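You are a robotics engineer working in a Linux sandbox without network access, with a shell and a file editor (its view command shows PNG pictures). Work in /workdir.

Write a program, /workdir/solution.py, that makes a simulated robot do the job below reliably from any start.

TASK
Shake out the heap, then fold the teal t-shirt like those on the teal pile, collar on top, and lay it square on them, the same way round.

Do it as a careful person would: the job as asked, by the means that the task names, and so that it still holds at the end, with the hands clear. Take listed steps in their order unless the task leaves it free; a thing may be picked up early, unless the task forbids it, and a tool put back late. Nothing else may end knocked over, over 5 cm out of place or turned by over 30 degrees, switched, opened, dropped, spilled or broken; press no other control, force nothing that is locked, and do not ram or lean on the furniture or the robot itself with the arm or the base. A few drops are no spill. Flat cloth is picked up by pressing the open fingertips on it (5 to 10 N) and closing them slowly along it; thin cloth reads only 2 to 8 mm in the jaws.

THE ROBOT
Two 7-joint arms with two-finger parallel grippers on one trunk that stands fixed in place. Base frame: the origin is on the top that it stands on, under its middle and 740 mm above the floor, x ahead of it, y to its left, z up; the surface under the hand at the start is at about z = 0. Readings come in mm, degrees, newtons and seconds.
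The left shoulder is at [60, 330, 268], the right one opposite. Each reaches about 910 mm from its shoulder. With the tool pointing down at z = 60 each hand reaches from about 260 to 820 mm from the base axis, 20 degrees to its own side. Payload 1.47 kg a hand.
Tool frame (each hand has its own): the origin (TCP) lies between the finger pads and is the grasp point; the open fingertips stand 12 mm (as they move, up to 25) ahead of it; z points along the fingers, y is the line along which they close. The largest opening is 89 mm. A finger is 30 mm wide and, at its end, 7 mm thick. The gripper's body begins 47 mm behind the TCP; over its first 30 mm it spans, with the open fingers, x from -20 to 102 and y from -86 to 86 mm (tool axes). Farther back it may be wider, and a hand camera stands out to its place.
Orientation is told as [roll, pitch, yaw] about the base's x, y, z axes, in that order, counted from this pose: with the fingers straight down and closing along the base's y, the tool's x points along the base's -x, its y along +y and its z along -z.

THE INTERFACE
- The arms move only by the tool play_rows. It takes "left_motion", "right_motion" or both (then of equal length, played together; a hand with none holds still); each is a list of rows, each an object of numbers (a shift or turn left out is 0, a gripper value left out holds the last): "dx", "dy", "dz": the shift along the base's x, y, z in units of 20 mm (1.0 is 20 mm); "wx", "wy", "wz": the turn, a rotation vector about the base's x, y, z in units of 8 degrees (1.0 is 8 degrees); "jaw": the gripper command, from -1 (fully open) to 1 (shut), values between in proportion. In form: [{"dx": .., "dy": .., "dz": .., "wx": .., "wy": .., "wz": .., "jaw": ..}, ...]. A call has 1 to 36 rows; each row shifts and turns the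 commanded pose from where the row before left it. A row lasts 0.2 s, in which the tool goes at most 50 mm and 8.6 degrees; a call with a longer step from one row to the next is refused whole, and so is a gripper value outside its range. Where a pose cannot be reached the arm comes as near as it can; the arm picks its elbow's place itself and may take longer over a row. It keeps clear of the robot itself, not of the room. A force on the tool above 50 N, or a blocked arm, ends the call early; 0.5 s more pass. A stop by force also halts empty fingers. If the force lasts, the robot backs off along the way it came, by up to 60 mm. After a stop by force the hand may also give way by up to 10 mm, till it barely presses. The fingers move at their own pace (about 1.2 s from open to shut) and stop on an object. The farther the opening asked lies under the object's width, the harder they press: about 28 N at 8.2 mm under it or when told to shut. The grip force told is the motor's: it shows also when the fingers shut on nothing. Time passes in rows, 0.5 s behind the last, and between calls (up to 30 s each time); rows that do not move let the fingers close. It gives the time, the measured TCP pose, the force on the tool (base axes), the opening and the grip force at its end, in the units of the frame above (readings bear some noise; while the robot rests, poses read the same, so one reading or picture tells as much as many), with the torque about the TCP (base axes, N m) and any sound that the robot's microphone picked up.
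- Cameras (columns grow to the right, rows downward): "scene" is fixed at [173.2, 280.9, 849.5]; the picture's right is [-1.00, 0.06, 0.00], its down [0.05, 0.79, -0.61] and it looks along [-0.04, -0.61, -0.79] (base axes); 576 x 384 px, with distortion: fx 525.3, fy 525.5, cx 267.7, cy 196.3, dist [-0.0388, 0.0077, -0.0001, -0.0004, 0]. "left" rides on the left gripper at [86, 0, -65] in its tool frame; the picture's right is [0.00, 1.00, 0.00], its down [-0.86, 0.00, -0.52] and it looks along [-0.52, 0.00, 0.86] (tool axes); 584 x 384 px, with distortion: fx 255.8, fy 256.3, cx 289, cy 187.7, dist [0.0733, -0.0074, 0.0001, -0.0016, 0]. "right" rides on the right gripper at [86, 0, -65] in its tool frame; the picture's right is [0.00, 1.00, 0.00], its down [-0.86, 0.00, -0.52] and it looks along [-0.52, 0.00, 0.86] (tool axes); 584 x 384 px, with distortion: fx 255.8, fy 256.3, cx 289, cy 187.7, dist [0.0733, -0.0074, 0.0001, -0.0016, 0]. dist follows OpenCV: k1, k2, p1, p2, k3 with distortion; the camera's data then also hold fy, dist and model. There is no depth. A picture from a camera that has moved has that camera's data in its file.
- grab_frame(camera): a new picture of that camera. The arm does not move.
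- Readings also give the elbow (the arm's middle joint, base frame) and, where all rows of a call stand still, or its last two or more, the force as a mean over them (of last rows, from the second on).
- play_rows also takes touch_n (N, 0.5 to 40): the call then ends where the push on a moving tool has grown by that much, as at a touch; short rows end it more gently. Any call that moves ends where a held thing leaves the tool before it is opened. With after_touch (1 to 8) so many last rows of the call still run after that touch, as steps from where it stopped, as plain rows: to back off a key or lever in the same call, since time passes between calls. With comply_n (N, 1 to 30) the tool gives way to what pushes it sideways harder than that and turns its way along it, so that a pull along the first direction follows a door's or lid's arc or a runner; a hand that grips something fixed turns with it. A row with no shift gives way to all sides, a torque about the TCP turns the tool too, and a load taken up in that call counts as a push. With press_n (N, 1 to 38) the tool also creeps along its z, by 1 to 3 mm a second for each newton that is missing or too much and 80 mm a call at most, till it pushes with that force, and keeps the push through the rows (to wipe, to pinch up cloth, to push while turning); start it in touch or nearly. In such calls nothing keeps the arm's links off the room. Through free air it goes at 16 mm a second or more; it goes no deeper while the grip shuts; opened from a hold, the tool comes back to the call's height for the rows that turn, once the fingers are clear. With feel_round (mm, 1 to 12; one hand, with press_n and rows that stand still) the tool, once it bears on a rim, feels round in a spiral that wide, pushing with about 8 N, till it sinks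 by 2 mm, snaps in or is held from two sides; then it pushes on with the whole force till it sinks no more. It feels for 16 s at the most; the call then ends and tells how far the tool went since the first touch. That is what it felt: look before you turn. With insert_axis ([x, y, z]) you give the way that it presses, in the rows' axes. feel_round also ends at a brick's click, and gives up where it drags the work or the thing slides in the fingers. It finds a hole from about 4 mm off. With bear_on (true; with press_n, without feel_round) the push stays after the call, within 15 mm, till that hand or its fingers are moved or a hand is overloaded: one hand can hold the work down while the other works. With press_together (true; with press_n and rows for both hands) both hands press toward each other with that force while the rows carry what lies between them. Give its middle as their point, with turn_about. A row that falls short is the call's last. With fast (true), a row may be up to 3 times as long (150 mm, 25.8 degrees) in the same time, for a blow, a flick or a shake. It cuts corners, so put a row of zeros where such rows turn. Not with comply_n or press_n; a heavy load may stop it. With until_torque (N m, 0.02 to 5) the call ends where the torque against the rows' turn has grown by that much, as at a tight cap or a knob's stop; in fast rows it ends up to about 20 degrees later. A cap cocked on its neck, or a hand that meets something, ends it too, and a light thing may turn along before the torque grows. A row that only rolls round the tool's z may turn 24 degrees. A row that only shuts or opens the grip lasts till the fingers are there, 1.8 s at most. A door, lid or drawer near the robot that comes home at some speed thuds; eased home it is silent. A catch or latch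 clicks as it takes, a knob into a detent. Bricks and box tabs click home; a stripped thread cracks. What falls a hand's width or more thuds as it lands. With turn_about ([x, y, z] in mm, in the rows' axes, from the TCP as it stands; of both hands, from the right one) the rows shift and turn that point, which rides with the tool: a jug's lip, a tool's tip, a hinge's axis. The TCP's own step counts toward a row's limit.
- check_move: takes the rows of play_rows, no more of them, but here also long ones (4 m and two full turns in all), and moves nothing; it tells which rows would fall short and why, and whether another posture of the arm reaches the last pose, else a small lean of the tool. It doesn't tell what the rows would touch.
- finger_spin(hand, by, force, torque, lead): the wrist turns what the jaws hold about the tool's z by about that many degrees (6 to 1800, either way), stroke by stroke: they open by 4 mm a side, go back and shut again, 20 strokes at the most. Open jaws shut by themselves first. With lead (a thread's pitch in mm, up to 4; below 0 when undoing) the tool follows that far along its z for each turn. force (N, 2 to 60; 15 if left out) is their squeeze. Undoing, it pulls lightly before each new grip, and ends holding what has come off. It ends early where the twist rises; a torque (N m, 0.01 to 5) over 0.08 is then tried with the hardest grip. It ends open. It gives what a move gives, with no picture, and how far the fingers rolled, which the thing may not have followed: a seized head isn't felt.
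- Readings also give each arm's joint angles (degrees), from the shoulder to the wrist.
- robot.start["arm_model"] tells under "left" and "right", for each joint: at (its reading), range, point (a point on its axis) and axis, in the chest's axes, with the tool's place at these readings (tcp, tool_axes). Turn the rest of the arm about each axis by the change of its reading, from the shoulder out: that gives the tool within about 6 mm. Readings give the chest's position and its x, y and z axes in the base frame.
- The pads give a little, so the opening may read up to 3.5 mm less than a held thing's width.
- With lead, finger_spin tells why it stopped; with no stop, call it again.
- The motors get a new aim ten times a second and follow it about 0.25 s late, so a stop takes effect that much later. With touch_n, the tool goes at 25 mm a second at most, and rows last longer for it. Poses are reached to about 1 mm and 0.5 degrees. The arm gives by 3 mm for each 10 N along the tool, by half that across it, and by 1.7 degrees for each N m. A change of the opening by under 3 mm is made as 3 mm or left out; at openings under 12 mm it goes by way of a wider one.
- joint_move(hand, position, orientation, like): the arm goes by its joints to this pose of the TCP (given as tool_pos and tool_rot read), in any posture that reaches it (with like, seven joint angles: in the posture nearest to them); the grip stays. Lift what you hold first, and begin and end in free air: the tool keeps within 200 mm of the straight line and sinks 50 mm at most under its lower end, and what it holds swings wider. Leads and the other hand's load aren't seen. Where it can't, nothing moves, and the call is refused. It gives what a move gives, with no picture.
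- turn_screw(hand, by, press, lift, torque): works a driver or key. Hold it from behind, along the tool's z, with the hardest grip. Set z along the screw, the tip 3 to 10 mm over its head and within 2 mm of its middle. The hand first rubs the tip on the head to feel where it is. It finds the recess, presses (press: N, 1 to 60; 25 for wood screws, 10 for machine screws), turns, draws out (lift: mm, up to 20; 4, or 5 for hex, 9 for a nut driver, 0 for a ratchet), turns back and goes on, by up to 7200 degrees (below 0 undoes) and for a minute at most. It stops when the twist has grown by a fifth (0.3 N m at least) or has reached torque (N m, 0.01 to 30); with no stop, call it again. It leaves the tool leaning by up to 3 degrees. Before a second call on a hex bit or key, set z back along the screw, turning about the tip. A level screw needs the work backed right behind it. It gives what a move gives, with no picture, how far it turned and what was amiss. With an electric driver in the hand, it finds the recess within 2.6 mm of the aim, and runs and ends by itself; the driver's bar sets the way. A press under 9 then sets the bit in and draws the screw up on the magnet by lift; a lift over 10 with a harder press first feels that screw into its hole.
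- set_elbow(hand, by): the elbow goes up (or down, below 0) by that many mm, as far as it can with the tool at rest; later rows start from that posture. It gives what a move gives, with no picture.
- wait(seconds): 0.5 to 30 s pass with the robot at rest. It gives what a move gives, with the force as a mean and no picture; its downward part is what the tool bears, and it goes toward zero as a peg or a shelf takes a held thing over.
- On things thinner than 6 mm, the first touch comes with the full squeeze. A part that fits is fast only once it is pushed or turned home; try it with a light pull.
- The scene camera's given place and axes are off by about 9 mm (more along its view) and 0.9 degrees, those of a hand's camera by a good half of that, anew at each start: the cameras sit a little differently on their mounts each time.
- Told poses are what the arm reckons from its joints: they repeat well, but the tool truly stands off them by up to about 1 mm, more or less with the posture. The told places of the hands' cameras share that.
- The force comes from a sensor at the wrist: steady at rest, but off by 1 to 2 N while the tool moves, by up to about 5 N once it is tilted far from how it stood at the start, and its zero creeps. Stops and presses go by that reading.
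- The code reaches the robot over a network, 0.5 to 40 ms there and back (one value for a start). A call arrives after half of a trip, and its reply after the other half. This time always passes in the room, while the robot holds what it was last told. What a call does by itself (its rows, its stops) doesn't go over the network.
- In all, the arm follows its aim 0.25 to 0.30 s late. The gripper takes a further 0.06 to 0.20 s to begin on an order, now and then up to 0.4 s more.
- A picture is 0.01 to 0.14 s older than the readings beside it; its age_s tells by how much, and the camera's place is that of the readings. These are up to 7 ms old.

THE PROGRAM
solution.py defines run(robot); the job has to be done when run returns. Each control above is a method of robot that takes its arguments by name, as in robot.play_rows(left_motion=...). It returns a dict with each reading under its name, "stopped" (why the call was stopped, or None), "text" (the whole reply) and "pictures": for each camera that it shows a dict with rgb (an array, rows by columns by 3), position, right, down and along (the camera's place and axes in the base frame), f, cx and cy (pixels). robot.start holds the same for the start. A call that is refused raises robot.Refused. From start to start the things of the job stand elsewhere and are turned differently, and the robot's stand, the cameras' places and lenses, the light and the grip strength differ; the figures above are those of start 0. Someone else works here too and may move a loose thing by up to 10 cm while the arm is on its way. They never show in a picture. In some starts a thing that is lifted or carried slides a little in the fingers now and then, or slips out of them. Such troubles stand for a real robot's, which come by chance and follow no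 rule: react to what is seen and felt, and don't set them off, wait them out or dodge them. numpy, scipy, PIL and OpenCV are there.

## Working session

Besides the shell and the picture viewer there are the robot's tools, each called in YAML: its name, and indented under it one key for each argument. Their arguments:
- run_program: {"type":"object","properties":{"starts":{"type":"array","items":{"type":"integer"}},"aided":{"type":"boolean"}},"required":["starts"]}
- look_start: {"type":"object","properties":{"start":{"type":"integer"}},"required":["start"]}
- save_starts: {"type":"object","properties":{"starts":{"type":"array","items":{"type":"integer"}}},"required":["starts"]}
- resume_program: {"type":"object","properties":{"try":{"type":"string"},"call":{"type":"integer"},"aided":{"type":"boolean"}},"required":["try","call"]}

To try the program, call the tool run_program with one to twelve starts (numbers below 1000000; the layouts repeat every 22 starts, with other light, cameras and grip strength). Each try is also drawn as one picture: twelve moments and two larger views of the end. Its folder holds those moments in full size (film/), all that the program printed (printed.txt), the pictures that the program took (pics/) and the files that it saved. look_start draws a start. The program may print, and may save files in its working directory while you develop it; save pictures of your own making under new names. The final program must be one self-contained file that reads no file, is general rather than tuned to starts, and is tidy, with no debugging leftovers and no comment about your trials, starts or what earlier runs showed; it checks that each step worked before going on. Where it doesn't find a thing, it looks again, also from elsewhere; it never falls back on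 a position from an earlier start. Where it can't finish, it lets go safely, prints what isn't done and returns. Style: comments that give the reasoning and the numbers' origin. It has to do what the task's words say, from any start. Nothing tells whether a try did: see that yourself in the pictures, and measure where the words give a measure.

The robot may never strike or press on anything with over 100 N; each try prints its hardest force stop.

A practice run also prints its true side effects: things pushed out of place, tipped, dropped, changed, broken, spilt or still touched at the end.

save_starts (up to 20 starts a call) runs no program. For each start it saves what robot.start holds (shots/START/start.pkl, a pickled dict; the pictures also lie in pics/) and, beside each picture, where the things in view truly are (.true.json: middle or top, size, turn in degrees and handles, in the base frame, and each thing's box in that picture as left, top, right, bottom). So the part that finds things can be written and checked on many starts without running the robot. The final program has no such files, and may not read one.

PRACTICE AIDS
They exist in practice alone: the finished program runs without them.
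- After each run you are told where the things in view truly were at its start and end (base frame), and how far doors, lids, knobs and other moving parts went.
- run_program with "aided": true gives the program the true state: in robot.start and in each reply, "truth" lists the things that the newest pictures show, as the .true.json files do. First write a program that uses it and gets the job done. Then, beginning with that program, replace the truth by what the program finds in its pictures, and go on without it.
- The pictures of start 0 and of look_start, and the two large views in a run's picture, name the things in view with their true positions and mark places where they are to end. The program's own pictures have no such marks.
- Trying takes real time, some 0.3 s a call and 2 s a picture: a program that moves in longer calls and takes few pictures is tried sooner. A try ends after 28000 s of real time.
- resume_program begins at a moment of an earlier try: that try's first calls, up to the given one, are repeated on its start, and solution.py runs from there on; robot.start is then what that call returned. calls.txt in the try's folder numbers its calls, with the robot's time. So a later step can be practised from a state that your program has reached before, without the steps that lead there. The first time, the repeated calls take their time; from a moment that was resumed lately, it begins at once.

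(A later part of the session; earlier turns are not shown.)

```bash
cd /workdir; cat dev/a_base.py dev/b_view.py
```

```text
import collections
import itertools

import cv2
import numpy as np
from scipy import ndimage as ndi
from scipy.optimize import least_squares
from scipy.spatial.transform import Rotation

HANDS = ("left", "right")
SIDE = {"left": 1, "right": -1}
OTHER = {"left": "right", "right": "left"}
OPEN = 88.8
DOWN = np.diag([-1.0, 1.0, -1.0])
UP = np.array([0.0, 0.0, 1.0])


def note(*a):
    HOOK[0](*a)


HOOK = [lambda *a: None]


class Trouble(Exception):
    """A step didn't work; the text says which."""


def unit(v):
    v = np.asarray(v, float)
    return v / max(np.linalg.norm(v), 1e-9)


def norm(v):
    return np.linalg.norm(v, axis=-1)


def heading(v):
    return np.degrees(np.arctan2(v[1], v[0]))


def way(angle):
    return np.array([np.cos(np.radians(angle)), np.sin(np.radians(angle))])


def wrap(angle):
    return (angle + 180.0) % 360.0 - 180.0


def at(xy, z):
    return np.array([xy[0], xy[1], z], float)


def turned(rotvec):
    return Rotation.from_rotvec(rotvec, degrees=True).as_matrix()


def rotation(angle):
    c, s = way(angle)
    return np.array([[c, -s], [s, c]])


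class Pose:
    """A tool pose: place, yaw about the vertical (not wrapped, so that a path knows which way the wrist
    winds) and lean, a level vector that says to where and by how many degrees the fingers swing from straight down."""

    def __init__(self, p, yaw, lean=(0.0, 0.0)):
        self.p, self.yaw, self.lean = np.array(p, float), float(yaw), np.array(lean, float)

    def axes(self):
        return turned([self.lean[1], -self.lean[0], 0]) @ turned([0, 0, self.yaw]) @ DOWN

    def but(self, p=None, z=None, yaw=None, lean=None, by=None):
        q = Pose(self.p if p is None else p, self.yaw if yaw is None else yaw, self.lean if lean is None else lean)
        if z is not None:
            q.p[2] = z
        if by is not None:
            q.p += by
        return q

    def spun(self, yaw):
        """The same pose turned about the vertical, lean and all."""
        return Pose(self.p, yaw, rotation(yaw - self.yaw) @ self.lean)

    def back(self, distance):
        return self.but(by=-distance * self.axes()[:, 2])

    def points(self, in_tool):
        return self.p + np.asarray(in_tool, float) @ self.axes().T

    def toward(self, other, s):
        return Pose(self.p + s * (other.p - self.p), self.yaw + s * (other.yaw - self.yaw),
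                    self.lean + s * (other.lean - self.lean))

    @staticmethod
    def of(p, axes, near_yaw):
        z = axes[:, 2]
        lean = unit(z[:2]) * np.degrees(np.arccos(np.clip(-z[2], -1, 1)))
        y = (turned([-lean[1], lean[0], 0]) @ axes)[:, 1]
        return Pose(p, near_yaw + wrap(heading(y) - 90 - near_yaw), lean)

    def __repr__(self):
        return f"<{np.round(self.p)} {self.yaw:.0f} {np.round(self.lean)}>"


def jaw(gap):
    return float(np.clip(1 - 2 * gap / OPEN, -1, 1))


def row(a, b):
    turn = Rotation.from_matrix(b.axes() @ a.axes().T).as_rotvec(degrees=True)
    return dict(zip(("dx", "dy", "dz", "wx", "wy", "wz"), map(float, np.r_[(b.p - a.p) / 20, turn / 8])))


def between(paths, step, turn_step):
    """Cuts the hands' paths (lists of poses, the n-th of each at the same moment) into even steps."""
    def count(a, b):
        turn = max(np.hypot(b.yaw - a.yaw, norm(b.lean - a.lean)),
                   np.degrees(Rotation.from_matrix(b.axes() @ a.axes().T).magnitude()))
        return int(max(1, np.ceil(norm(b.p - a.p) / step), np.ceil(turn / turn_step)))

    counts = np.max([[count(a, b) for a, b in zip(p, p[1:])] for p in paths.values()], axis=0)
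    return {h: p[:1] + [a.toward(b, (i + 1) / n) for a, b, n in zip(p, p[1:], counts) for i in range(n)]
            for h, p in paths.items()}


class Chain:
    """One arm's kinematics, from the model in robot.start."""

    def __init__(self, model, chest):
        self.zero = np.array(model["at"])
        self.axis = np.array([unit(a) for a in model["axis"]])
        self.point = np.array(model["point"]) + chest
        self.tcp = np.array(model["tcp"]) + chest
        self.tool = np.array(model["tool_axes"]).T
        self.range = np.array(model["range"])
        self.foot = self.point[0, :2]

    def forward(self, q):
        turn, shift, axes, points = np.eye(3), np.zeros(3), [], []
        for a, p, r in zip(self.axis, self.point, turned(self.axis * (q - self.zero)[:, None])):
            axes.append(turn @ a)
            points.append(turn @ p + shift)
            shift, turn = shift + turn @ (p - r @ p), turn @ r
        return turn @ self.tcp + shift, turn @ self.tool, np.array(axes), np.array(points)

    def inverse(self, pose):
        """Joint angles with the elbow up and the upper arm untwisted."""
        sense = self.axis[0, 2]
        bearing = heading(pose.p[:2] - self.foot)
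        q = np.array([sense * bearing, -20, 0, 120, 0, 80, -sense * wrap(pose.yaw - bearing - 180)])
        for _ in range(60):
            p, axes, spin, points = self.forward(q)
            miss = np.r_[pose.p - p, 200 * Rotation.from_matrix(pose.axes() @ axes.T).as_rotvec(), -50 * np.radians(q[2])]
            jac = np.vstack([np.cross(spin, p - points).T, 200 * spin.T, 50 * np.eye(7)[2]])
            step = np.linalg.solve(jac.T @ jac + 50 * np.eye(7), jac.T @ miss)
            q = np.clip(q + np.degrees(step * min(1, 0.25 / np.abs(step).max())), *self.range.T)
        return q


# The hand as balls (x, y, z, radius in the tool's axes): knuckles, camera, motor, flange, wrist.
BALLS = np.array([[0, 0, -10, 25], [0, 42, -68, 34], [0, -42, -68, 34], [72, 0, -72, 34], [0, 0, -120, 52],
                  [0, 0, -190, 50], [0, 0, -265, 60.0]])


def hands_apart(a, b):
    centres = [pose.points(BALLS[:, :3]) for pose in (a, b)]
    return (norm(centres[0][:, None] - centres[1]) - BALLS[:, 3] - BALLS[:, 3:]).min()


class Arms:
    """Moves the two hands and keeps the poses that they were last told."""

    def __init__(self, robot):
        self.robot, self.reply = robot, robot.start
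        chest = np.array(robot.start["chest position"])
        self.chain = {h: Chain(robot.start["arm_model"][h], chest) for h in HANDS}
        self.foot = {h: self.chain[h].foot for h in HANDS}
        self.pose = {}
        for h in HANDS:
            self.pose[h] = self.measured(h)

    def measured(self, hand):
        p = np.array(self.reply[hand + "_tool_pos"])
        axes = Rotation.from_euler("xyz", self.reply[hand + "_tool_rot"], degrees=True).as_matrix() @ DOWN
        near = self.pose[hand].yaw if hand in self.pose else 0.0
        return Pose.of(p, axes, near)

    def gap(self, hand):
        return self.reply[hand + "_finger_gap"]

    def force(self, hand):
        return np.array(self.reply[hand + "_contact_force"])

    def play(self, rows, **options):
        self.reply = self.robot.play_rows(**{h + "_motion": r for h, r in rows.items()}, **options)
        note("play", self, len(next(iter(rows.values()))), options)
        if self.reply["stopped"] or "press_n" in options or "out of reach" in self.reply["text"]:
            self.pose.update({h: self.measured(h) for h in rows})
            return False
        return True

    def from_here(self, paths):
        return {h: [self.pose[h]] + (p if isinstance(p, list) else [p]) for h, p in paths.items()}

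    def wound(self, hand, pose):
        """About how far the last joint stands from the middle of its range at a pose."""
        return pose.yaw - heading(pose.p[:2] - self.foot[hand]) - 180 * SIDE[hand]

    def can(self, paths):
        """Whether the arms reach all of these paths; None where the wrists or the hands' nearness rule them out."""
        paths = self.from_here(paths)
        if any(abs(self.wound(h, pose)) > 170 for h, path in paths.items() for pose in path[1:]):
            note("can: wrist")
            return None
        fine = between(paths, 40, 15)
        count = len(next(iter(fine.values())))
        pairs = zip(*(fine.get(h, [self.pose[h]] * count) for h in HANDS))
        if min(hands_apart(a, b) for a, b in pairs) < min(12, hands_apart(*self.pose.values())):
            note("can: hands too near")
            return None
        long = between(paths, 400, 70)
        rows = {h + "_motion": [row(a, b) for a, b in zip(p, p[1:])][:36] for h, p in long.items()}
        try:
            text = self.robot.check_move(**rows)["text"]
        except self.robot.Refused as why:
            note("can: refused", why)
            return False
        if "short" in text:
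            note("can:", text[:150])
        return "short" not in text

    def move(self, paths, gaps=None, step=45.0, **options):
        """Plays lists of poses; says whether the hands got to the end."""
        stops = between(self.from_here(paths), step, 8.0)
        rows = {h: [row(a, b) for a, b in zip(p, p[1:])] for h, p in stops.items()}
        for h, gap in (gaps or {}).items():
            rows[h][0]["jaw"] = jaw(gap)
        total = len(next(iter(rows.values())))
        for i in range(0, total, 36):
            goals = {h: stops[h][min(i + 36, total)] for h in rows}
            self.pose.update(goals)
            if not self.play({h: r[i:i + 36] for h, r in rows.items()}, **options):
                for h in rows:
                    nearest = min(stops[h][i:i + 37], key=lambda s: norm(s.p - self.pose[h].p) + abs(wrap(s.yaw - self.pose[h].yaw)))
                    self.pose[h].yaw = nearest.yaw + wrap(self.pose[h].yaw - nearest.yaw)
                if self.reply["stopped"] or max(norm(self.pose[h].p - goals[h].p) for h in rows) > 8:
                    return False
        return True

    def go(self, paths, gaps=None, step=45.0):
        if not self.move(paths, gaps, step):
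            raise Trouble("a move ended early: " + (self.reply["stopped"] or "out of reach"))

    def swing(self, hand, pose):
        """Goes by the joints into a posture with the elbow up."""
        like = self.chain[hand].inverse(pose)
        angles = Rotation.from_matrix(pose.axes() @ DOWN).as_euler("xyz", degrees=True)
        try:
            self.reply = self.robot.joint_move(hand=hand, position=pose.p.tolist(), orientation=angles.tolist(),
                                               like=like.tolist())
        except self.robot.Refused as why:
            note("refused", hand, pose, why)
            return self.move({hand: pose})
        self.pose[hand] = pose
        self.pose[hand] = self.measured(hand)
        note("swing", self, np.round(like))
        return not self.reply["stopped"]

    def untwist(self, hand):
        """Rows let the elbow creep sideways, toward the wall; this sets it upright again."""
        if abs(self.reply[hand + "_joint angles"][2]) > 10:
            self.swing(hand, self.pose[hand])

    def fingers(self, gaps):
        self.play({h: [{"jaw": jaw(g)}] for h, g in gaps.items()})
from a_base import *

CELL = 2.0
MAP_X, MAP_Y = np.meshgrid(np.arange(-160, 700, CELL), np.arange(-800, 640, CELL), indexing="ij")


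class View:
    """A picture with its camera, whose place and axes are put right by the mount's measured error."""

    def __init__(self, picture, mount=np.zeros(6)):
        self.rgb = np.asarray(picture["rgb"])
        told = np.array([picture["right"], picture["down"], picture["along"]], float)
        self.at = np.array(picture["position"], float) + mount[3:] @ told
        self.axes = turned(mount[:3]).T @ told
        self.lens = np.array([[picture["f"], 0, picture["cx"]], [0, picture.get("fy", picture["f"]), picture["cy"]], [0, 0, 1.0]])
        self.dist = np.array(picture.get("dist", np.zeros(5)), float)
        self.smooth = cv2.GaussianBlur(self.rgb.astype(np.float32), (0, 0), 0.7)

    def pixel(self, points):
        c = (np.asarray(points, float) - self.at) @ self.axes.T
        depth = np.maximum(c[..., 2], 1e-3)
        x, y = c[..., 0] / depth, c[..., 1] / depth
        k1, k2, p1, p2, k3 = self.dist
        r2 = np.minimum(x * x + y * y, 3.0)
        grow = 1 + r2 * (k1 + r2 * (k2 + r2 * k3))
        u = x * grow + 2 * p1 * x * y + p2 * (r2 + 2 * x * x)
        v = y * grow + p1 * (r2 + 2 * y * y) + 2 * p2 * x * y
        return np.stack([u * self.lens[0, 0] + self.lens[0, 2], v * self.lens[1, 1] + self.lens[1, 2]], -1)

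    def rays(self, pixels):
        """The pixels' directions in the camera's axes."""
        flat = cv2.undistortPoints(np.asarray(pixels, float).reshape(-1, 1, 2), self.lens, self.dist).reshape(-1, 2)
        return np.c_[flat, np.ones(len(flat))]

    def plan(self, z):
        """The picture as a map of the level z; black where it shows nothing."""
        uv = self.pixel(np.dstack([MAP_X, MAP_Y, np.full(MAP_X.shape, z)])).astype(np.float32)
        return cv2.remap(self.smooth, uv[..., 0], uv[..., 1], cv2.INTER_LINEAR)


def teal(plan):
    red, green = plan[..., 0], plan[..., 1]
    return (green - red) / (green + red + 20) > 0.2


def orange(plan):
    red, green = plan[..., 0], plan[..., 1]
    return (red - green) / (green + red + 20) > 0.15


def yellow(plan):
    green, blue = plan[..., 1], plan[..., 2]
    return ((green - blue) / (green + blue + 20) > 0.2) & ~orange(plan) & ~teal(plan)


def shirts(plan):
    """Teal cloth with its print, which in places comes within a few mm of a fold."""
    cloth = teal(plan)
    print_ = yellow(plan) & ndi.binary_dilation(cloth, iterations=12)
    near_print = ndi.binary_dilation(ndi.binary_opening(print_), iterations=42)
    bridged = cv2.morphologyEx(cloth.astype(np.uint8), cv2.MORPH_CLOSE, cv2.getStructuringElement(cv2.MORPH_ELLIPSE, (31, 31)))
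    return cloth | print_ | (near_print & (bridged > 0))


def cells(xy):
    return (np.asarray(xy, float) - [MAP_X[0, 0], MAP_Y[0, 0]]) / CELL


def places(mask):
    return np.c_[MAP_X[mask], MAP_Y[mask]]


def disc(centre, radius):
    return np.hypot(MAP_X - centre[0], MAP_Y - centre[1]) < radius


def patches(mask, least):
    """The mask's connected parts of at least so many square mm, the largest first, with their holes filled."""
    labels, n = ndi.label(ndi.binary_opening(mask))
    sizes = np.bincount(labels.ravel())[1:] * CELL ** 2
    return [ndi.binary_fill_holes(labels == i + 1) for i in np.argsort(-sizes) if sizes[i] >= least]


def outline(mask):
    rings = cv2.findContours(mask.astype(np.uint8), cv2.RETR_EXTERNAL, cv2.CHAIN_APPROX_NONE)[0]
    return max(rings, key=len)[:, 0, ::-1] * CELL + [MAP_X[0, 0], MAP_Y[0, 0]]


def drawn(polygon, shape=MAP_X.shape):
    """A polygon, given in cells, as a mask."""
    canvas = np.zeros(shape, np.uint8)
    return cv2.fillPoly(canvas, [np.round(polygon[:, ::-1] * 16).astype(np.int32)], 1, shift=4) > 0


def read(field, xy):
    return ndi.map_coordinates(field.astype(np.float32, copy=False), cells(np.atleast_2d(xy)).T, order=1, mode="nearest", output=float)


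def inside_by(mask):
    """Distance from a mask's edge in mm, above 0 within it."""
    mask = mask.astype(np.uint8)
    inner, outer = (cv2.distanceTransform(m, cv2.DIST_L2, 5) for m in (mask, 1 - mask))
    return cv2.GaussianBlur(CELL * (inner - outer - (mask - np.float32(0.5))), (0, 0), 1)


def mount_error(pictures):
    """How a hand's camera is turned and shifted on its mount, and the points that its pictures share."""
    views = [View(p) for p in pictures]
    sift, marks = cv2.SIFT_create(contrastThreshold=0.02, enable_precise_upscale=True), []
    for view in views:
        grey = cv2.normalize(cv2.cvtColor(view.rgb, cv2.COLOR_RGB2GRAY), None, 0, 255, cv2.NORM_MINMAX)
        keys, looks = sift.detectAndCompute(grey, None)
        pixels = np.array([k.pt for k in keys])
        marks.append((pixels, view.rays(pixels), np.sqrt(looks / looks.sum(1, keepdims=True))))
    pairs = [(i, j, *marks[i][1][m.queryIdx], *marks[j][1][m.trainIdx])
             for i, j in itertools.combinations(range(len(views)), 2)
             for m, second in cv2.BFMatcher().knnMatch(marks[i][2], marks[j][2], k=2)
             if m.distance < 0.75 * second.distance and norm(marks[i][0][m.queryIdx] - marks[j][0][m.trainIdx]) > 6]
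    pairs = np.array(pairs).reshape(-1, 8)
    first, second = pairs[:, :2].astype(int).T
    eyes, axes = np.array([v.at for v in views]), np.array([v.axes for v in views])

    def meeting(mount):
        eye = eyes + mount[3:] @ axes
        a, b = (np.einsum("ni,nij->nj", rays @ turned(mount[:3]).T, axes[k])
                for rays, k in ((pairs[:, 2:5], first), (pairs[:, 5:], second)))
        normal, base = np.cross(a, b), eye[second] - eye[first]
        size = norm(normal) + 1e-9
        distance = (np.cross(base, b) * normal).sum(1) / size ** 2
        return (base * normal).sum(1) / size, eye[first] + distance[:, None] * a, distance, size

    mount = np.zeros(6)
    miss, _, distance, _ = meeting(mount)
    sound = (np.abs(miss) < 40) & (distance > 150) & (distance < 1000)
    for scale in (8, 2, 0.7):
        mount = least_squares(lambda m: np.r_[meeting(m)[0][sound], 2 * m[:3], 0.3 * m[3:]], mount, loss="cauchy", f_scale=scale).x
    miss, points, _, size = meeting(mount)
    return mount, points[sound & (np.abs(miss) < 1.5) & (size > 0.2)]
```

```bash
cd /workdir; cat dev/c_shape.py dev/d_cell.py
```

```text
from b_view import *

# The flat shirt in its own axes: u across from the middle, v down from the neck's two points.
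NECK, SHOULDER, CUFF_TOP, CUFF_LOW, ARMPIT, HEM = np.array([[57, 0], [150, 46], [264, 113], [214, 211], [173, 198], [173, 468.0]])
LENGTH = HEM[1]
MIDDLE = np.array([0.0, 215.0])


def both_sides(half):
    half = np.array(half)
    return np.vstack([[0, 14], half, half[::-1] * [-1, 1]])


def along(polygon, step=8.0):
    """Evenly spaced points on a polygon's edge."""
    ring = np.vstack([polygon, polygon[:1]])
    run = np.r_[0, np.cumsum(norm(np.diff(ring, axis=0)))]
    marks = np.arange(0, run[-1], step)
    return np.c_[np.interp(marks, run, ring[:, 0]), np.interp(marks, run, ring[:, 1])]


SHIRT = both_sides([NECK, SHOULDER, CUFF_TOP, CUFF_LOW, ARMPIT, HEM])
BODY = both_sides([NECK, SHOULDER, ARMPIT, HEM])
EDGE = along(SHIRT, 6)


Spot = collections.namedtuple("Spot", "xy outward down sure")


class Sight:
    """What a picture from above shows of the shirt."""

    def __init__(self, mask, known, print_):
        self.mask, self.known, self.print_, self.printed = mask, known, print_, len(print_) * CELL ** 2
        self.area = mask.sum() * CELL ** 2
        self.field = inside_by(mask)
        self.sure = inside_by(known)

    def drawn_in(self, xy, depth):
        """The nearest place that lies so deep within the outline."""
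        deep = places(self.field >= depth)
        return xy if read(self.field, xy)[0] >= depth or not len(deep) else deep[norm(deep - xy).argmin()]

    def peak(self, guess, direction):
        """The point near a guess where the outline peaks in a direction, or None."""
        ring = outline(self.mask)
        near = ring[norm(ring - guess) < 45]
        if not len(near):
            return None
        tip = near[(near @ direction).argmax()]
        flanks = ring[np.abs(norm(ring - tip) - 26) < 4]
        return tip if ((tip - flanks) @ direction).min() > 3 and read(self.sure, tip)[0] > 10 else None

    def corners(self):
        """The outline's corners: tip, outward direction and sharpness (0 at a straight edge, 1 at a right angle)."""
        ring, cloth = outline(self.mask), places(self.mask)
        filled = 0
        for radius in (11, 22):
            round_ = cv2.getStructuringElement(cv2.MORPH_ELLIPSE, (2 * radius + 1,) * 2).astype(np.float32)
            filled = filled + read(cv2.filter2D(self.mask.astype(np.float32), -1, round_ / round_.sum()), ring) / 2
        sharp = 4 * (0.53 - filled)
        peaks = (sharp == ndi.maximum_filter1d(sharp, 25, mode="wrap")) & (sharp > 0.2) & (read(self.sure, ring) > 10)
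        return [(tip, unit(tip - cloth[norm(cloth - tip) < 40].mean(0)), s) for tip, s in zip(ring[peaks], sharp[peaks])]


class Lie:
    """How the shirt lies: flat but for one straight fold."""

    def __init__(self, turn, offset, x, y, facing):
        self.numbers = np.array([turn, offset, x, y, facing], float)
        self.turn, self.offset, self.origin, self.frame = rotation(turn), offset, np.array([x, y]), rotation(facing)
        self.match = 0.0

    def beyond(self, uv):
        """Shirt points in the fold's axes: how far from it (below 0 on the flap), how far along it."""
        return (np.atleast_2d(uv) - MIDDLE) @ self.turn.T + [self.offset, 0]

    def place(self, uv):
        q = self.beyond(uv)
        return np.c_[np.abs(q[:, 0]), q[:, 1]] @ self.frame.T + self.origin

    def direction(self, uv, step):
        """On the table, the direction of a step from a shirt point."""
        return unit(self.place(uv + unit(step))[0] - self.place(uv)[0])

    def covered(self, uv):
        """How deep each point lies within the part on the fold's other side."""
        twins = (self.beyond(uv) * [-1, 1] - [self.offset, 0]) @ self.turn + MIDDLE
        return np.array([cv2.pointPolygonTest(SHIRT.astype(np.float32), (u, v), True) for u, v in twins.tolist()])

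    def crease(self):
        """The fold's two ends as shirt points, the left one first."""
        q = self.beyond(EDGE)
        on = np.abs(q[:, 0]) < max(q[:, 0].min(), 0) + 14
        return EDGE[on][[q[on, 1].argmax(), q[on, 1].argmin()]]

    def mask(self):
        q = self.beyond(SHIRT)
        far = (MAP_X - self.origin[0]) * self.frame[0, 0] + (MAP_Y - self.origin[1]) * self.frame[1, 0] > 0
        return far & (drawn(cells(q @ self.frame.T + self.origin)) | drawn(cells(q * [-1, 1] @ self.frame.T + self.origin)))

    def refined(self, sight):
        lie = self
        for scale in (12, 5):
            bare = EDGE[(lie.covered(EDGE) < 0) & (read(sight.sure, lie.place(EDGE)) > 6)]
            crease = np.c_[np.zeros(30), np.linspace(*lie.beyond(lie.crease())[:, 1], 30)]
            crease = crease[read(sight.sure, crease @ lie.frame.T + lie.origin) > 6]
            start = lie.numbers

            def miss(numbers):
                trial = Lie(*numbers)
                points = np.vstack([trial.place(bare), crease @ trial.frame.T + trial.origin])
                return np.r_[read(sight.field, points), [0.2, 0.1, 0.1, 0.1, 1.0] * (numbers - start)]

            lie = Lie(*least_squares(miss, start, loss="cauchy", f_scale=scale, x_scale=[1, 4, 4, 4, 1], max_nfev=30).x)
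        model = lie.mask()
        lie.match = (model & sight.mask & sight.known).sum() / max(1, ((model | sight.mask) & sight.known).sum())
        return lie

    def spot(self, sight, uv):
        """Where a shirt point lies and whether the outline near it bears that out; None if it doesn't lie free."""
        centre, near = self.place(uv)[0], EDGE[norm(EDGE - uv) < 110]
        points = self.place(near)
        points = points[(self.covered(near) < 0) & (read(sight.sure, points) > 4)] - centre
        if self.covered(uv)[0] > -22 or read(sight.sure, centre)[0] < 15 or len(points) < 0.3 * len(near):
            return None

        def miss(move):
            return read(sight.field, points @ rotation(move[2]).T + centre + move[:2])

        move = np.zeros(3)
        for scale in (10, 3):
            move = least_squares(lambda m: np.r_[miss(m), [0.1, 0.1, 0.25] * m], move, loss="cauchy", f_scale=scale).x
        agree = np.sum(np.abs(miss(move)) < 6) / max(len(points), 0.6 * len(near))
        sure = agree > 0.65 and norm(move[:2]) < 50 and abs(move[2]) < 25
        xy = sight.drawn_in(centre + sure * move[:2], 17)
        note("spot", np.array(uv), xy, move, agree)
        across, down = (rotation(sure * move[2]) @ self.direction(uv, step) for step in ([np.sign(uv[0]), 0], [0, 1]))
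        return Spot(xy, across, down, sure) if norm(xy - centre) < 70 else None


def fold_through(left, right):
    """The turn and offset of the lie whose fold runs through the shirt points that the two hands held."""
    turn = 90 - heading(left - right)
    offset = ((MIDDLE - left) @ rotation(turn).T)[0]
    return (turn, offset) if offset >= 0 else (-turn, -offset)


class Matcher:
    STEP, DEEP, WIDE = 8.0, 68, 84

    def __init__(self):
        lies, excess, due = [], [], []
        for turn in range(0, 360, 5):
            for offset in range(0, 290, 10):
                lie = Lie(turn, offset, 0, 0, 0)
                ends = lie.beyond(lie.crease())
                if np.ptp(ends[:, 1]) > 180 and ends[:, 0].min() < 14:
                    mid = ends[:, 1].mean()
                    whole, body = (self.raster(lie.beyond(p) - [0, mid]) for p in (SHIRT, BODY))
                    lies.append((turn, offset, mid, np.ptp(ends[:, 1])))
                    due.append(0.5 * (whole + body))
                    excess.append(1 - whole - due[-1])
        self.lies, self.excess, self.due = np.array(lies), np.array(excess, np.float32), np.array(due, np.float32)

    def raster(self, q):
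        fine = drawn(q / (self.STEP / 2) + [2 * self.DEEP - 0.5, self.WIDE - 0.5], (4 * self.DEEP, 2 * self.WIDE))
        fine = fine[2 * self.DEEP:] | fine[:2 * self.DEEP][::-1]
        return fine.reshape(self.DEEP, 2, self.WIDE, 2).mean((1, 3), dtype=np.float32).ravel()

    def fit(self, sight, left, right, expected=None):
        """The lie that best explains a sight, with its fold near the line between these two points."""
        origin, facing = (left + right) / 2, heading(left - right) - 90
        b, a = np.meshgrid(np.arange(-7, self.DEEP + 7) + 0.5, np.arange(-8, self.WIDE + 8) - self.WIDE / 2 + 0.5, indexing="ij")
        grid = self.STEP * np.c_[b.ravel(), a.ravel()] @ rotation(facing).T + origin
        seen, known = (read(ndi.uniform_filter(m.astype(np.float32), 4), grid).reshape(b.shape).astype(np.float32)
                       for m in (sight.mask & sight.known, sight.known))
        shifts = np.array(list(itertools.product(range(15), range(17))))
        seen_at, known_at = (np.array([m[i:i + self.DEEP, j:j + self.WIDE].ravel() for i, j in shifts]) for m in (seen, known))
        shifts = self.STEP * (shifts - [7, 8])
        cost = self.excess @ seen_at.T + self.due @ known_at.T + (seen.sum() - seen_at.sum(1))
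        cost += (norm(shifts) / 10) ** 2 + ((self.lies[:, 3:] - norm(left - right) - 45) / 15) ** 2
        if expected:
            cost += (wrap(self.lies[:, :1] - expected[0]) / 2) ** 2 + ((self.lies[:, 1:2] - expected[1]) / 6) ** 2
        found = []
        for _ in range(1 if expected else 3):
            k, s = np.unravel_index(cost.argmin(), cost.shape)
            turn, offset, mid, _ = self.lies[k]
            found.append(Lie(turn, offset, *(origin + rotation(facing) @ (shifts[s] - [0, mid])), facing).refined(sight))
            cost[np.abs(wrap(self.lies[:, 0] - turn)) <= 20] = np.inf
        return max(found, key=lambda lie: lie.match)


class Block:
    """A folded shirt's rectangle: its middle, the heading toward its collar, and its length and width."""

    def __init__(self, middle, toward_collar, size):
        self.middle, self.heading, self.size = np.array(middle, float), toward_collar, np.array(size, float)
        self.frame = rotation(toward_collar)

    def point(self, ahead, aside):
        return self.middle + self.frame @ [ahead, aside]

    def local(self, xy):
        return (xy - self.middle) @ self.frame

    def outside(self, xy):
        """How far points lie outside the rectangle, below 0 within it."""
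        return (np.abs(self.local(xy)) - self.size / 2).max(-1)

    def corners(self, margin=0.0):
        return np.array([[1, 1], [1, -1], [-1, -1], [-1, 1]]) * (self.size / 2 + margin) @ self.frame.T + self.middle

    def mask(self, margin):
        return drawn(cells(self.corners(margin)))

    def moved(self, shift, turn=0.0):
        return Block(self.middle + shift, self.heading + turn, self.size)

    def __repr__(self):
        return f"<{np.round(self.middle)} {self.heading:.1f} {np.round(self.size)}>"


class Folded(Block):
    """The rectangle that a picture shows, how well the cloth fills it, and where the print lies on it."""

    def __init__(self, mask, print_, about):
        cloth, ring = places(mask), outline(mask)
        angles = about + np.arange(-45, 45, 0.5)
        boxes = [np.percentile(cloth[::5] @ rotation(a), [1.5, 98.5], axis=0) for a in angles]
        best = np.argmin([(high - low).prod() for low, high in boxes])
        low, high = np.percentile(cloth @ rotation(angles[best]), [1.5, 98.5], axis=0)
        super().__init__(rotation(angles[best]) @ (low + high) / 2, angles[best], (high - low) / 0.97)
        self.filled = len(cloth) * CELL ** 2 / self.size.prod()
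        self.sticks_out = self.outside(ring).max()
        self.gear = self.local(print_.mean(0)) if len(print_) > 400 else None

    def __repr__(self):
        return Block.__repr__(self) + f" fill {self.filled:.2f} out {self.sticks_out:.0f} gear {self.gear}"


def stacked(mask, shirt, pile):
    """Where the folded shirt and the pile under it lie, from the outline that they share.

    The shirt's guess is good to a few mm and degrees, the pile's much less so.
    """
    ring = outline(mask)[::6]

    def blocks(n):
        return shirt.moved(n[:2], n[2]), pile.moved(n[3:5], n[5])

    def miss(n):
        shared = np.min([block.outside(ring) for block in blocks(n)], axis=0)
        return np.r_[np.sign(shared) * np.sqrt(np.log1p((shared / 5) ** 2)), n / [2, 2, 2.5, 12, 12, 5]]

    beside = 2 * (places(mask).mean(0) - shirt.middle) + shirt.middle - pile.middle
    fits = [least_squares(miss, [0, 0, 0, *shift, turn]) for shift in ([0, 0], beside) for turn in (-12, 0, 12)]
    return blocks(min(fits, key=lambda fit: fit.cost).x)


class Tow:
    """The way of a folded shirt that is drawn by one point of its edge, like a trailer."""
    AXLE = 45.0

    def __init__(self, shirt, goal, hitch, leads=None):
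        self.hitch, self.half = hitch, shirt.size / 2
        last = shirt.heading + wrap(goal.heading - shirt.heading)
        start, end = shirt.middle - self.AXLE * way(shirt.heading + hitch), goal.middle - self.AXLE * way(last + hitch)
        t = np.linspace(0, 1, 41)[:, None]
        if leads:
            out, home = (lead * norm(end - start) * way(a + hitch) for lead, a in zip(leads, (shirt.heading, last)))
            axle = (1 - t) ** 3 * start + 3 * t * (1 - t) * ((1 - t) * (start + out) + t * (end - home)) + t ** 3 * end
            turn = np.unwrap(heading(np.gradient(axle, axis=0, edge_order=2).T), period=360)
            self.headings = shirt.heading + turn - turn[0]
        else:
            axle, self.headings = start + t * (end - start), np.linspace(shirt.heading, last, len(t))
        ahead = way(self.headings + hitch).T
        self.middles = axle + self.AXLE * ahead
        self.grips = self.middles + ahead / np.abs(way(hitch) / (self.half - 20)).max()
        self.run = np.r_[0, np.cumsum(norm(np.diff(self.grips, axis=0)))]
        forward = (end - start) @ ahead[len(t) // 2]
        self.skid = 0 if leads else np.sqrt(max(0, norm(end - start) ** 2 - max(forward, 0) ** 2))

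    def cost(self, column, far, wall):
        cos, sin = way(self.headings)
        x, y = (column - self.middles).T
        off_column = norm(np.maximum(np.abs(np.c_[x * cos + y * sin, y * cos - x * sin]) - self.half, 0))
        deep, wide = np.abs(np.c_[cos, sin]) @ self.half, np.abs(np.c_[sin, cos]) @ self.half
        rubs = np.array([2 * (62 - off_column), self.middles[:, 0] + deep - far, wall - self.middles[:, 1] + wide,
                         3 * (wall + 40 - self.grips[:, 1])]).max(1).clip(0)
        turns = np.abs(np.diff(self.headings))
        on_pile = np.clip(1.4 - norm(self.middles - self.middles[-1])[1:] / 200, 0.1, 1)
        steer = np.degrees(np.arctan2(140 * np.radians(turns), norm(np.diff(self.middles, axis=0)))).max()
        askew = abs((self.hitch + 45) % 90 - 45)
        return rubs.sum() + turns @ on_pile + max(0, steer - 30) + 0.02 * askew ** 2 + 10 * self.skid
from c_shape import *

PILE_SIZE, PILE_GEAR, PILE_TOP = np.array([222.0, 197.0]), np.array([-45.0, 19.0]), 41.0


def looking_down(p, yaw):
    """The hand's camera looks 31 degrees off the fingers, so this lean sets it straight down."""
    return Pose(p, yaw, -31 * way(yaw))


def ready(hand):
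    return Pose([300, 270 * SIDE[hand], 290], 90 * SIDE[hand])


def aside(hand):
    return Pose([330, 400 * SIDE[hand], 400], 90 * SIDE[hand], (0, -20 * SIDE[hand]))


def overhead(hand):
    return looking_down([280, 170 * SIDE[hand], 530], 90 * SIDE[hand])


def approach(pose):
    return [pose.back(130), pose]


def gears(plan):
    """The middles of the yellow gears that show on teal cloth."""
    return [places(gear).mean(0) for gear in patches(yellow(plan) & shirts(plan), 1500)]


class Grip:
    """Where to pinch, along which heading the jaws shut, by how many degrees that may be off, from what opening,
    and how high the cloth's bed lies."""

    def __init__(self, xy, across, play, opening=56.0, level=0.0):
        self.xy, self.across, self.play, self.opening, self.level = np.array(xy, float), across, play, opening, level


class Cell:
    """The work place, and the looks and grips that all steps use."""

    def __init__(self, robot):
        self.robot, self.arms = robot, Arms(robot)
        self.mount = {h: np.zeros(6) for h in HANDS}
        self.far, self.pile = None, None
        self.held = []

    def picture(self, hand):
        reply = self.robot.grab_frame(camera=hand)
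        note("look", reply["pictures"][hand], reply.get("truth"), self.mount[hand])
        return reply["pictures"][hand]

    def look(self, hand):
        return View(self.picture(hand), self.mount[hand])

    def survey(self):
        arms, points = self.arms, []
        arms.swing("right", ready("right").but(by=[0, -100, 100]))
        for hand in HANDS:
            s, pictures = SIDE[hand], [self.robot.start["pictures"][hand]]
            arms.swing(hand, looking_down([380, 160 * s, 420], 30 * s))
            pictures.append(self.picture(hand))
            for pose in (Pose([330, 20 * s, 380], 90 * s, (20, -31 * s)), overhead(hand), looking_down([380, 100 * s, 420], 150 * s)):
                arms.go({hand: pose})
                pictures.append(self.picture(hand))
            self.mount[hand], shared = mount_error(pictures)
            points.append(shared)
            arms.go({hand: ready(hand).but(by=[0, 60 * s, 60])})
        x, _, z = np.vstack(points).T
        feet = (x - 0.57 * z)[(z > 15) & (z < 270) & (x > 380)]
        self.far = np.median(feet)
        note("survey", self.mount["left"], self.mount["right"], self.far, len(feet))

    def pile_view(self, shift=(0, 0)):
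        above = np.array([260.0, -520.0]) if self.pile is None else np.clip(self.pile.middle, [200, -540], [320, -440])
        goal = looking_down(at(above + shift + [0, 40], 380), -270)
        on_the_way = [looking_down([330, -400, 390], -190)] if self.arms.pose["right"].yaw > -170 else []
        self.arms.go({"right": on_the_way + [goal]})
        return self.look("right")

    def find_pile(self):
        for shift in ((0, 0), (70, 80), (0, 120)):
            plan = self.pile_view(shift).plan(PILE_TOP - 3)
            cloth = shirts(plan)
            field = inside_by(cloth)
            guesses = [Block(gear - rotation(angle) @ PILE_GEAR, angle, PILE_SIZE)
                       for gear in gears(plan) if gear[1] < -200 for angle in range(-180, 180, 3)]
            scores = [np.mean(np.exp(-(read(field, along(guess.corners())) / 14) ** 2)) for guess in guesses]
            if scores and max(scores) > 0.4:
                guess = guesses[np.argmax(scores)]
                mask = patches(cloth & guess.mask(22), 0)[0]
                self.pile = Folded(mask, places(yellow(plan) & mask), guess.heading)
                note("pile", self.pile, max(scores))
                return
        raise Trouble("the pile isn't seen")

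    def sight(self, hand, level, unsure=None):
        """The shirt as a hand sees it from where it is."""
        view = self.look(hand)
        plan = view.plan(level)
        known = (MAP_X < self.far + 12) & ~self.pile.mask(14) & (plan.sum(2) > 0)
        shown = known.copy()
        other = self.arms.pose[OTHER[hand]]
        for centre, radius in zip(other.points(BALLS[:, :3]), BALLS[:, 3]):
            if centre[2] < view.at[2] - 100:
                scale = view.at[2] / (view.at[2] - centre[2])
                known &= ~disc(view.at + scale * (centre - view.at), 1.25 * scale * radius)
        found = patches(shirts(plan * shown[..., None]), 6000)
        if not found:
            return None
        print_ = places(yellow(plan) & ndi.binary_erosion(found[0], iterations=3))
        return Sight(found[0], known if unsure is None else known & ~unsure, print_)

    def roomy(self, pose, opening):
        """Whether the gripper's body clears the table and the leaflets."""
        wide = 44 + opening / 2
        x, _, z = pose.points([[-20, wide, -47], [-20, -wide, -47], [20, wide, -47], [20, -wide, -47], [102, 30, -47],
                               [102, -30, -47], [15, opening / 2 + 8, 22], [-15, opening / 2 + 8, 22],
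                               [15, -opening / 2 - 8, 22], [-15, -opening / 2 - 8, 22]]).T
        return z[:6].min() > 14 and (x - 0.57 * np.maximum(z, 0)).max() < self.far - 5

    def pinch_poses(self, hand, grip, yaw_wanted):
        """The tool poses for a grip with their costs, the most natural first."""
        foot, found = self.arms.foot[hand], []
        reach = norm(grip.xy - foot)
        for half, off, tilt in itertools.product(range(-4, 5), np.unique(grip.play * np.linspace(-1, 1, 5)),
                                                 (0, 12, -12, 22, -22, 32, -32)):
            yaw, lean = grip.across - 90 + 180 * half + off, np.radians(abs(tilt))
            pose = Pose(at(grip.xy, 10 + 21 * np.cos(lean) + 15 * np.sin(lean)), yaw, tilt * way(yaw))
            if abs(self.arms.wound(hand, pose)) > 158:
                continue
            wrist = norm(pose.back(269).p[:2] - foot)
            if 185 < wrist < 720 and wrist > min(reach - 30, 330) and self.roomy(pose, grip.opening):
                cost = abs(yaw - yaw_wanted) / 70 + abs(off) / 20 + abs(tilt) / 14 + max(0, 225 - wrist) / 15
                found.append((cost, pose.but(by=grip.level * UP)))
        return sorted(found, key=lambda option: option[0])

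    def plan_pinch(self, grips, yaws, then):
        """Poses for the grips from which the paths that then(poses) gives can be gone, or None."""
        options = [self.pinch_poses(h, g, yaws[h])[:24] for h, g in grips.items()]
        patience = 100
        for choice in sorted(itertools.product(*options), key=lambda c: sum(cost for cost, _ in c)):
            poses = dict(self.arms.pose, **{h: pose for h, (_, pose) in zip(grips, choice)})
            if hands_apart(*poses.values()) < 15:
                continue
            after = then(poses)
            verdict = self.arms.can({h: (approach(poses[h]) if h in grips else [poses[h]] * 2) + after[h] for h in after})
            if verdict:
                return {h: poses[h] for h in grips}
            patience -= 1 if verdict is None else 12
            if patience <= 0:
                break
        note("no plan", [(h, g.xy, round(g.across), len(o)) for (h, g), o in zip(grips.items(), options)])
        return None

    def pinch(self, poses, grips):
        note("pinch", poses)
        self.arms.go({h: approach(p) for h, p in poses.items()}, {h: grips[h].opening for h in poses})
        self.arms.play({h: [{}, {}, {"jaw": 1}, {}] for h in poses}, press_n=5)
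        self.held += list(poses)
        self.check_grips()

    def check_grips(self):
        empty = [h for h in self.held if self.arms.gap(h) < 1.2]
        if empty:
            raise Trouble(f"the {empty[0]} hand holds no cloth")

    def let_go(self, hands, opening=48.0):
        self.arms.fingers({h: max(opening, self.arms.gap(h)) for h in hands})
        self.held = [h for h in self.held if h not in hands]

    def withdraw(self, goals):
        """Takes empty hands up and out of the work to these poses."""
        arms = self.arms
        goals = {h: goal for h, goal in goals.items() if norm(arms.pose[h].p - goal.p) > 5}
        if not goals:
            return
        for out in (90, 35):
            paths = {h: [arms.pose[h].back(out if arms.pose[h].p[2] < 200 else 0),
                         arms.pose[h].toward(goal, 0.5).but(z=max(220, arms.pose[h].p[2])), goal] for h, goal in goals.items()}
            if arms.can(paths) and arms.move(paths):
                break
        else:
            for h in sorted(goals, key=lambda h: norm(arms.pose[h].p[:2] - arms.foot[h])):
                outward = at(unit(arms.pose[h].p[:2] - arms.foot[h]), 0)
                for step in (120 * UP, 90 * outward + 90 * UP, 90 * outward + 30 * UP, 40 * UP):
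                    if arms.pose[h].p[2] < 130 and arms.can({h: arms.pose[h].but(by=step)}):
                        arms.move({h: arms.pose[h].but(by=step)})
                if not arms.swing(h, ready(h)):
                    raise Trouble(f"the {h} arm can't get clear")
            arms.go(goals)
        for hand in goals:
            arms.untwist(hand)
```

```bash
cd /workdir; cat dev/dbg.py dev/story.py dev/orth.py dev/sheetv.py dev/mock.py dev/t_mock2.py; ls runs/025_start12 runs/025_start12/film runs/025_start12/pics | head -120; nproc
```

```text
import time, pickle, os, sys, numpy as np
import a_base
np.set_printoptions(suppress=True,precision=1,linewidth=170,legacy='1.25')
T0=time.time(); N=[0]; TRUTH=[None]; LOG=[None]; JOB=[None]
def note(tag,*a):
    if LOG[0] is None: LOG[0]=open('log.txt','w',buffering=1)
    f=LOG[0]
    if tag in('play','swing'):
        l=a[0].reply
        print(f"[{time.time()-T0:.0f}|{l['clock']}|c{a[0].robot._n-1}] {tag}",*a[1:],file=f)
        for h in('left','right'): print('    ',h[0],a[0].measured(h),'F',l[h+'_contact_force'],'gap',l[h+'_finger_gap'],l[h+'_grip_force'],[round(x) for x in l[h+'_joint angles']],file=f)
        ex=[x for x in l['text'].split('\n') if not x.startswith(('left_','right_','chest','clock','left joints','right joints','stops so far'))]
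        if ex and ex[0] and not 'changed by as much' in ex[0]: print('  !! ',ex,file=f)
    elif tag=='job': JOB[0]=a[0]
    elif tag=='scene':
        r=a[0].grab_frame(camera='scene'); note('look',r['pictures']['scene'],r.get('truth'),np.zeros(6))
    elif tag=='look':
        N[0]+=1; TRUTH[0]=a[1]
        pickle.dump((a[0],a[1],a[2]),open(f'v{N[0]:03d}.pkl','wb'))
        t=[t for t in a[1] or [] if t['name']=='teal t-shirt']
        j=JOB[0]
        print('look',N[0],f'c{j.robot._n-1}' if j else '',*( [np.array(t[0]['own_corners']).astype(int).tolist(),'neck',t[0]['neck'],t[0]['lies_open']] if t else []),file=f)
        if j: pickle.dump({k:v for k,v in j.__dict__.items() if k not in('robot','arms','matcher')}|{'pose':j.arms.pose},open(f's{N[0]:03d}.pkl','wb'))
    elif tag=='lie':
        s,l=a
        if s is None: return
        pickle.dump((np.packbits(s.mask),np.packbits(s.known),s.printed,None if l is None else (l.numbers,l.match)),open(f'l{N[0]:03d}.pkl','wb'))
        print('# lie','area',int(s.mask.sum()*4/1000),'print',s.printed,*([l.numbers,round(l.match,3),l.crease().astype(int).tolist()] if l else []),file=f)
    else: print('#',tag,*[round(float(x),2) if isinstance(x,float) else x for x in a],file=f)
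def start_no(): return int(os.getcwd().split('start')[-1].split('_')[0])
a_base.HOOK[0]=note
def restore(robot,run,look):
    """The job as it stood at that look of that run."""
    import e_job
    st=pickle.load(open(f'/workdir/shots/{int(run.split("start")[1])%22}/start.pkl','rb'))
    robot.start={**st,**robot.wait(seconds=0.5)}
    job=e_job.Job(robot); d=pickle.load(open(f'/workdir/runs/{run}/s{look:03d}.pkl','rb'))
    job.arms.pose=d.pop('pose'); job.__dict__.update(d); note('job',job); N[0]=look-1
    return job
"""story.py run starts  -> one row of overhead views per start, with the fitted lie drawn"""
import sys,glob,pickle,cv2,numpy as np,re,os
sys.path.insert(0,'/workdir/dev')
import vis
from c_shape import *
args=sys.argv[1:]
def opt(k,d):
    if k in args:
        i=args.index(k); v=args[i+1]; del args[i:i+2]; return v
    return d
s=float(opt('-s',2)); cols=int(opt('-c',5)); first=int(opt('-f',11)); last=int(opt('-l',999)); X=(-20,560); Y=(-350,370)
ims=[];lab=[]
for st in args[1].split(','):
    d=f'/workdir/runs/{args[0]}_start{st}'
    log=open(d+'/log.txt').read()
    for f in sorted(glob.glob(d+'/l0*.pkl')):
        n=int(f[-7:-4])
        if not first<=n<=last: continue
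        c,t,m=pickle.load(open(f'{d}/v{n:03d}.pkl','rb')); V=View(c,m); c=dict(c,position=V.at,right=V.axes[0],down=V.axes[1],along=V.axes[2])
        im=vis.ortho(c,5,X,Y,s,False); im=np.clip(255*(im/max(60,np.percentile(im,85)*1.1))**.7,0,255).astype(np.uint8)
        P=lambda p:(int((Y[1]-p[1])/s),int((X[1]-p[0])/s))
        _,_,pr,l=pickle.load(open(f,'rb'))
        if l:
            lie=Lie(*l[0])
            for p in lie.place(EDGE)[::2]: cv2.circle(im,P(p),0,(255,255,255) if l[1]>.8 else (0,0,0),-1)
        for q in t or []:
            if q['name']=='teal t-shirt':
                for k,p in enumerate(q['own_corners']+[q['neck']]): cv2.circle(im,P(p),4,[(0,0,255),(0,0,255),(255,0,255),(255,0,255),(0,255,255)][k],1)
        seg=re.split(r'\nlook %d '%n,log)[1].split('\nlook ')[0]
        for mm in re.finditer(r'# pinch (.*)',seg):
            for h,v in re.findall(r"'(left|right)': <\[([^\]]*)\]",mm.group(1)):
                cv2.drawMarker(im,P([float(x) for x in v.split()]),(0,255,0) if h=='left' else (255,128,0),cv2.MARKER_TILTED_CROSS,10,2)
        act=' '.join(re.findall(r'# hold (\w+)',seg)+['T']*seg.count('# trouble'))
        ims.append(im); lab.append(f'{st}:{n} '+(f'{l[1]:.2f} ' if l else '')+act)
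    while len(ims)%cols: ims.append(np.zeros_like(ims[0])); lab.append('')
vis.sheet(ims,cols,'/workdir/pics/a.png',labels=lab)
import sys,glob,pickle,cv2,numpy as np
sys.path.insert(0,'/workdir/dev')
import vis
# usage: orth.py run:start:v ... [-s scale] 
args=sys.argv[1:]; s=1.0; cols=3; X=(0,620); Y=(-330,330); z=3
def opt(k):
    if k in args:
        i=args.index(k); v=args[i+1]; del args[i:i+2]; return v
s=float(opt('-s') or 1); cols=int(opt('-c') or 3); z=float(opt('-z') or 3); grid=not opt('-n')
x=opt('-x'); X=tuple(map(float,x.split(','))) if x else X
y=opt('-y'); Y=tuple(map(float,y.split(','))) if y else Y
ims=[];lab=[]
for a in args:
    r,sts,vs=a.split(':')
    for st in (sts.split(',') if sts!='*' else sorted([d.split('start')[-1] for d in glob.glob(f'/workdir/runs/{r}_start*')],key=lambda t:int(t.split('_')[0]))):
      for v in vs.split(','):
        fs=sorted(glob.glob(f'/workdir/runs/{r}_start{st}/v*.pkl')); v=int(v)
        try: f=fs[v-1 if v>0 else v]
        except IndexError: continue
        c,t,*m=pickle.load(open(f,'rb'))
        if m:
            from b_view import View
            V=View(c,m[0]); c=dict(c,position=V.at,right=V.axes[0],down=V.axes[1],along=V.axes[2])
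        im=vis.ortho(c,z,X,Y,s,grid)
        im=np.clip(255*(im/max(60,np.percentile(im,85)*1.1))**.8,0,255).astype(np.uint8)
        for q in t or []:
            if q['name']=='teal t-shirt':
                for k,p in enumerate(q['own_corners']+[q['neck']]):
                    cv2.circle(im,(int((Y[1]-p[1])/s),int((X[1]-p[0])/s)),4,[(0,0,255),(0,0,255),(255,0,255),(255,0,255),(0,255,255)][k],1)
        ims.append(im); lab.append(f'{r}:{st}:{f[-7:-4]}')
vis.sheet(ims,cols,'/workdir/pics/a.png',labels=lab)
import sys,glob,pickle,cv2,numpy as np
sys.path.insert(0,'/workdir/dev')
import vis
# usage: sheetv.py runprefix  list-of-v-numbers(comma) [cols] [w]
runs=sorted(glob.glob(f'/workdir/runs/{sys.argv[1]}*'))
ims=[];lab=[]
for r in runs:
    fs=sorted(glob.glob(r+'/v*.pkl'))
    if sys.argv[2]=='all': sel=fs
    else:
        sel=[]
        for k in sys.argv[2].split(','):
            k=int(k)
            try: sel.append(fs[k-1 if k>0 else k])
            except IndexError: sel.append(None)
    for f in sel:
        if f is None: ims.append(np.zeros((384,584,3),np.uint8)); lab.append(''); continue
        ims.append(pickle.load(open(f,'rb'))[0]['rgb'][:,:,::-1].copy()); lab.append(r.split('start')[-1]+':'+f[-7:-4])
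cols=int(sys.argv[3]) if len(sys.argv)>3 else 4
vis.sheet(ims,cols,'/workdir/pics/a.png',w=int(sys.argv[4]) if len(sys.argv)>4 else min(584,1800//cols),labels=lab)
"""A stand-in robot that only follows rows and replays saved pictures: catches crashes before a real try."""
import sys,pickle,os,numpy as np
sys.path.insert(0,'/workdir/dev')
from a_base import *
class Mock:
    class Refused(Exception): pass
    def __init__(s,start,pics):
        s.start=pickle.load(open(f'/workdir/shots/{start}/start.pkl','rb')); s.r={k:v for k,v in s.start.items() if k not in('pictures','arm_model')}; s.r['stopped']=None; s.r['text']=''; s._n=0; s.pics=list(pics)
        s.R={h:Rotation.from_euler('xyz',s.r[h+'_tool_rot'],degrees=True) for h in HANDS}
    def play_rows(s,**k):
        s._n+=1; r=dict(s.r); r['stopped']=None
        ls=[len(k[h+'_motion']) for h in HANDS if h+'_motion' in k]; assert len(set(ls))==1 and 1<=ls[0]<=36,ls
        for h in HANDS:
            rows=k.get(h+'_motion',[])
            if 'touch_n' in k: rows=rows[:4]; r['stopped']='changed by as much'
            for w in rows:
                d=20*np.array([w.get(x,0) for x in('dx','dy','dz')]); t=8*np.array([w.get(x,0) for x in('wx','wy','wz')]); m=3 if k.get('fast') else 1
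                assert norm(d)<=50*m and norm(t)<=8.6*m,(d,t)
                r[h+'_tool_pos']=list(r[h+'_tool_pos']+d); s.R[h]=Rotation.from_rotvec(t,degrees=True)*s.R[h]
                if 'jaw' in w: r[h+'_finger_gap']=max(4.5,(1-w['jaw'])/2*OPEN)
            r[h+'_tool_rot']=list(s.R[h].as_euler('xyz',degrees=True))
        r['clock']=round(r['clock']+.2*ls[0]+.55,1); s.r=r; return r
    def joint_move(s,hand,position,orientation,like):
        s._n+=1; s.r=dict(s.r); s.r[hand+'_tool_pos']=position; s.r[hand+'_tool_rot']=orientation; s.R[hand]=Rotation.from_euler('xyz',orientation,degrees=True); return s.r
    def check_move(s,**k): s._n+=1; return {'text':'every row is in reach'}
    def grab_frame(s,camera):
        s._n+=1; p=pickle.load(open(s.pics.pop(0) if len(s.pics)>1 else s.pics[0],'rb')); return {'pictures':{camera:p[0]},'truth':p[1]}
    def wait(s,seconds): s._n+=1; return s.r
import sys,os,traceback
os.chdir('/tmp/m'); sys.path.insert(0,'/workdir/dev'); sys.path.insert(0,'/workdir')
import dbg,mock,solution
r='/workdir/runs/'
R=mock.Mock(int(sys.argv[1]),[r+a+'.pkl' for a in sys.argv[2:]]); solution.run(R); print(R.r['clock'])
runs/025_start12:
calls.txt
film
film.png
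l012.pkl
l013.pkl
l014.pkl
l015.pkl
l016.pkl
l017.pkl
l018.pkl
l019.pkl
l020.pkl
l021.pkl
l022.pkl
log.txt
pics
printed.txt
s001.pkl
s002.pkl
s003.pkl
s004.pkl
s005.pkl
s006.pkl
s007.pkl
s008.pkl
s009.pkl
s010.pkl
s011.pkl
s012.pkl
s013.pkl
s014.pkl
s015.pkl
s016.pkl
s017.pkl
s018.pkl
s019.pkl
s020.pkl
s021.pkl
s022.pkl
s023.pkl
s024.pkl
s025.pkl
s026.pkl
s027.pkl
s028.pkl
solution.py
v001.pkl
v002.pkl
v003.pkl
v004.pkl
v005.pkl
v006.pkl
v007.pkl
v008.pkl
v009.pkl
v010.pkl
v011.pkl
v012.pkl
v013.pkl
v014.pkl
v015.pkl
v016.pkl
v017.pkl
v018.pkl
v019.pkl
v020.pkl
v021.pkl
v022.pkl
v023.pkl
v024.pkl
v025.pkl
v026.pkl
v027.pkl
v028.pkl

runs/025_start12/film:
00_0s.png
01_24s.png
02_41s.png
03_67s.png
04_90s.png
05_128s.png
06_155s.png
07_201s.png
08_240s.png
09_299s.png
10_356s.png
11_438s.png

runs/025_start12/pics:
000_left.json
000_left.png
000_right.json
000_right.png
000_scene.json
000_scene.png
004_left.json
004_left.png
006_left.json
006_left.png
009_left.json
009_left.png
011_left.json
011_left.png
015_right.json
015_right.png
017_right.json
017_right.png
020_right.json
020_right.png
022_right.json
022_right.png
027_right.json
027_right.png
031_left.json
031_left.png
041_left.json
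041_left.png
046_left.json
2
```

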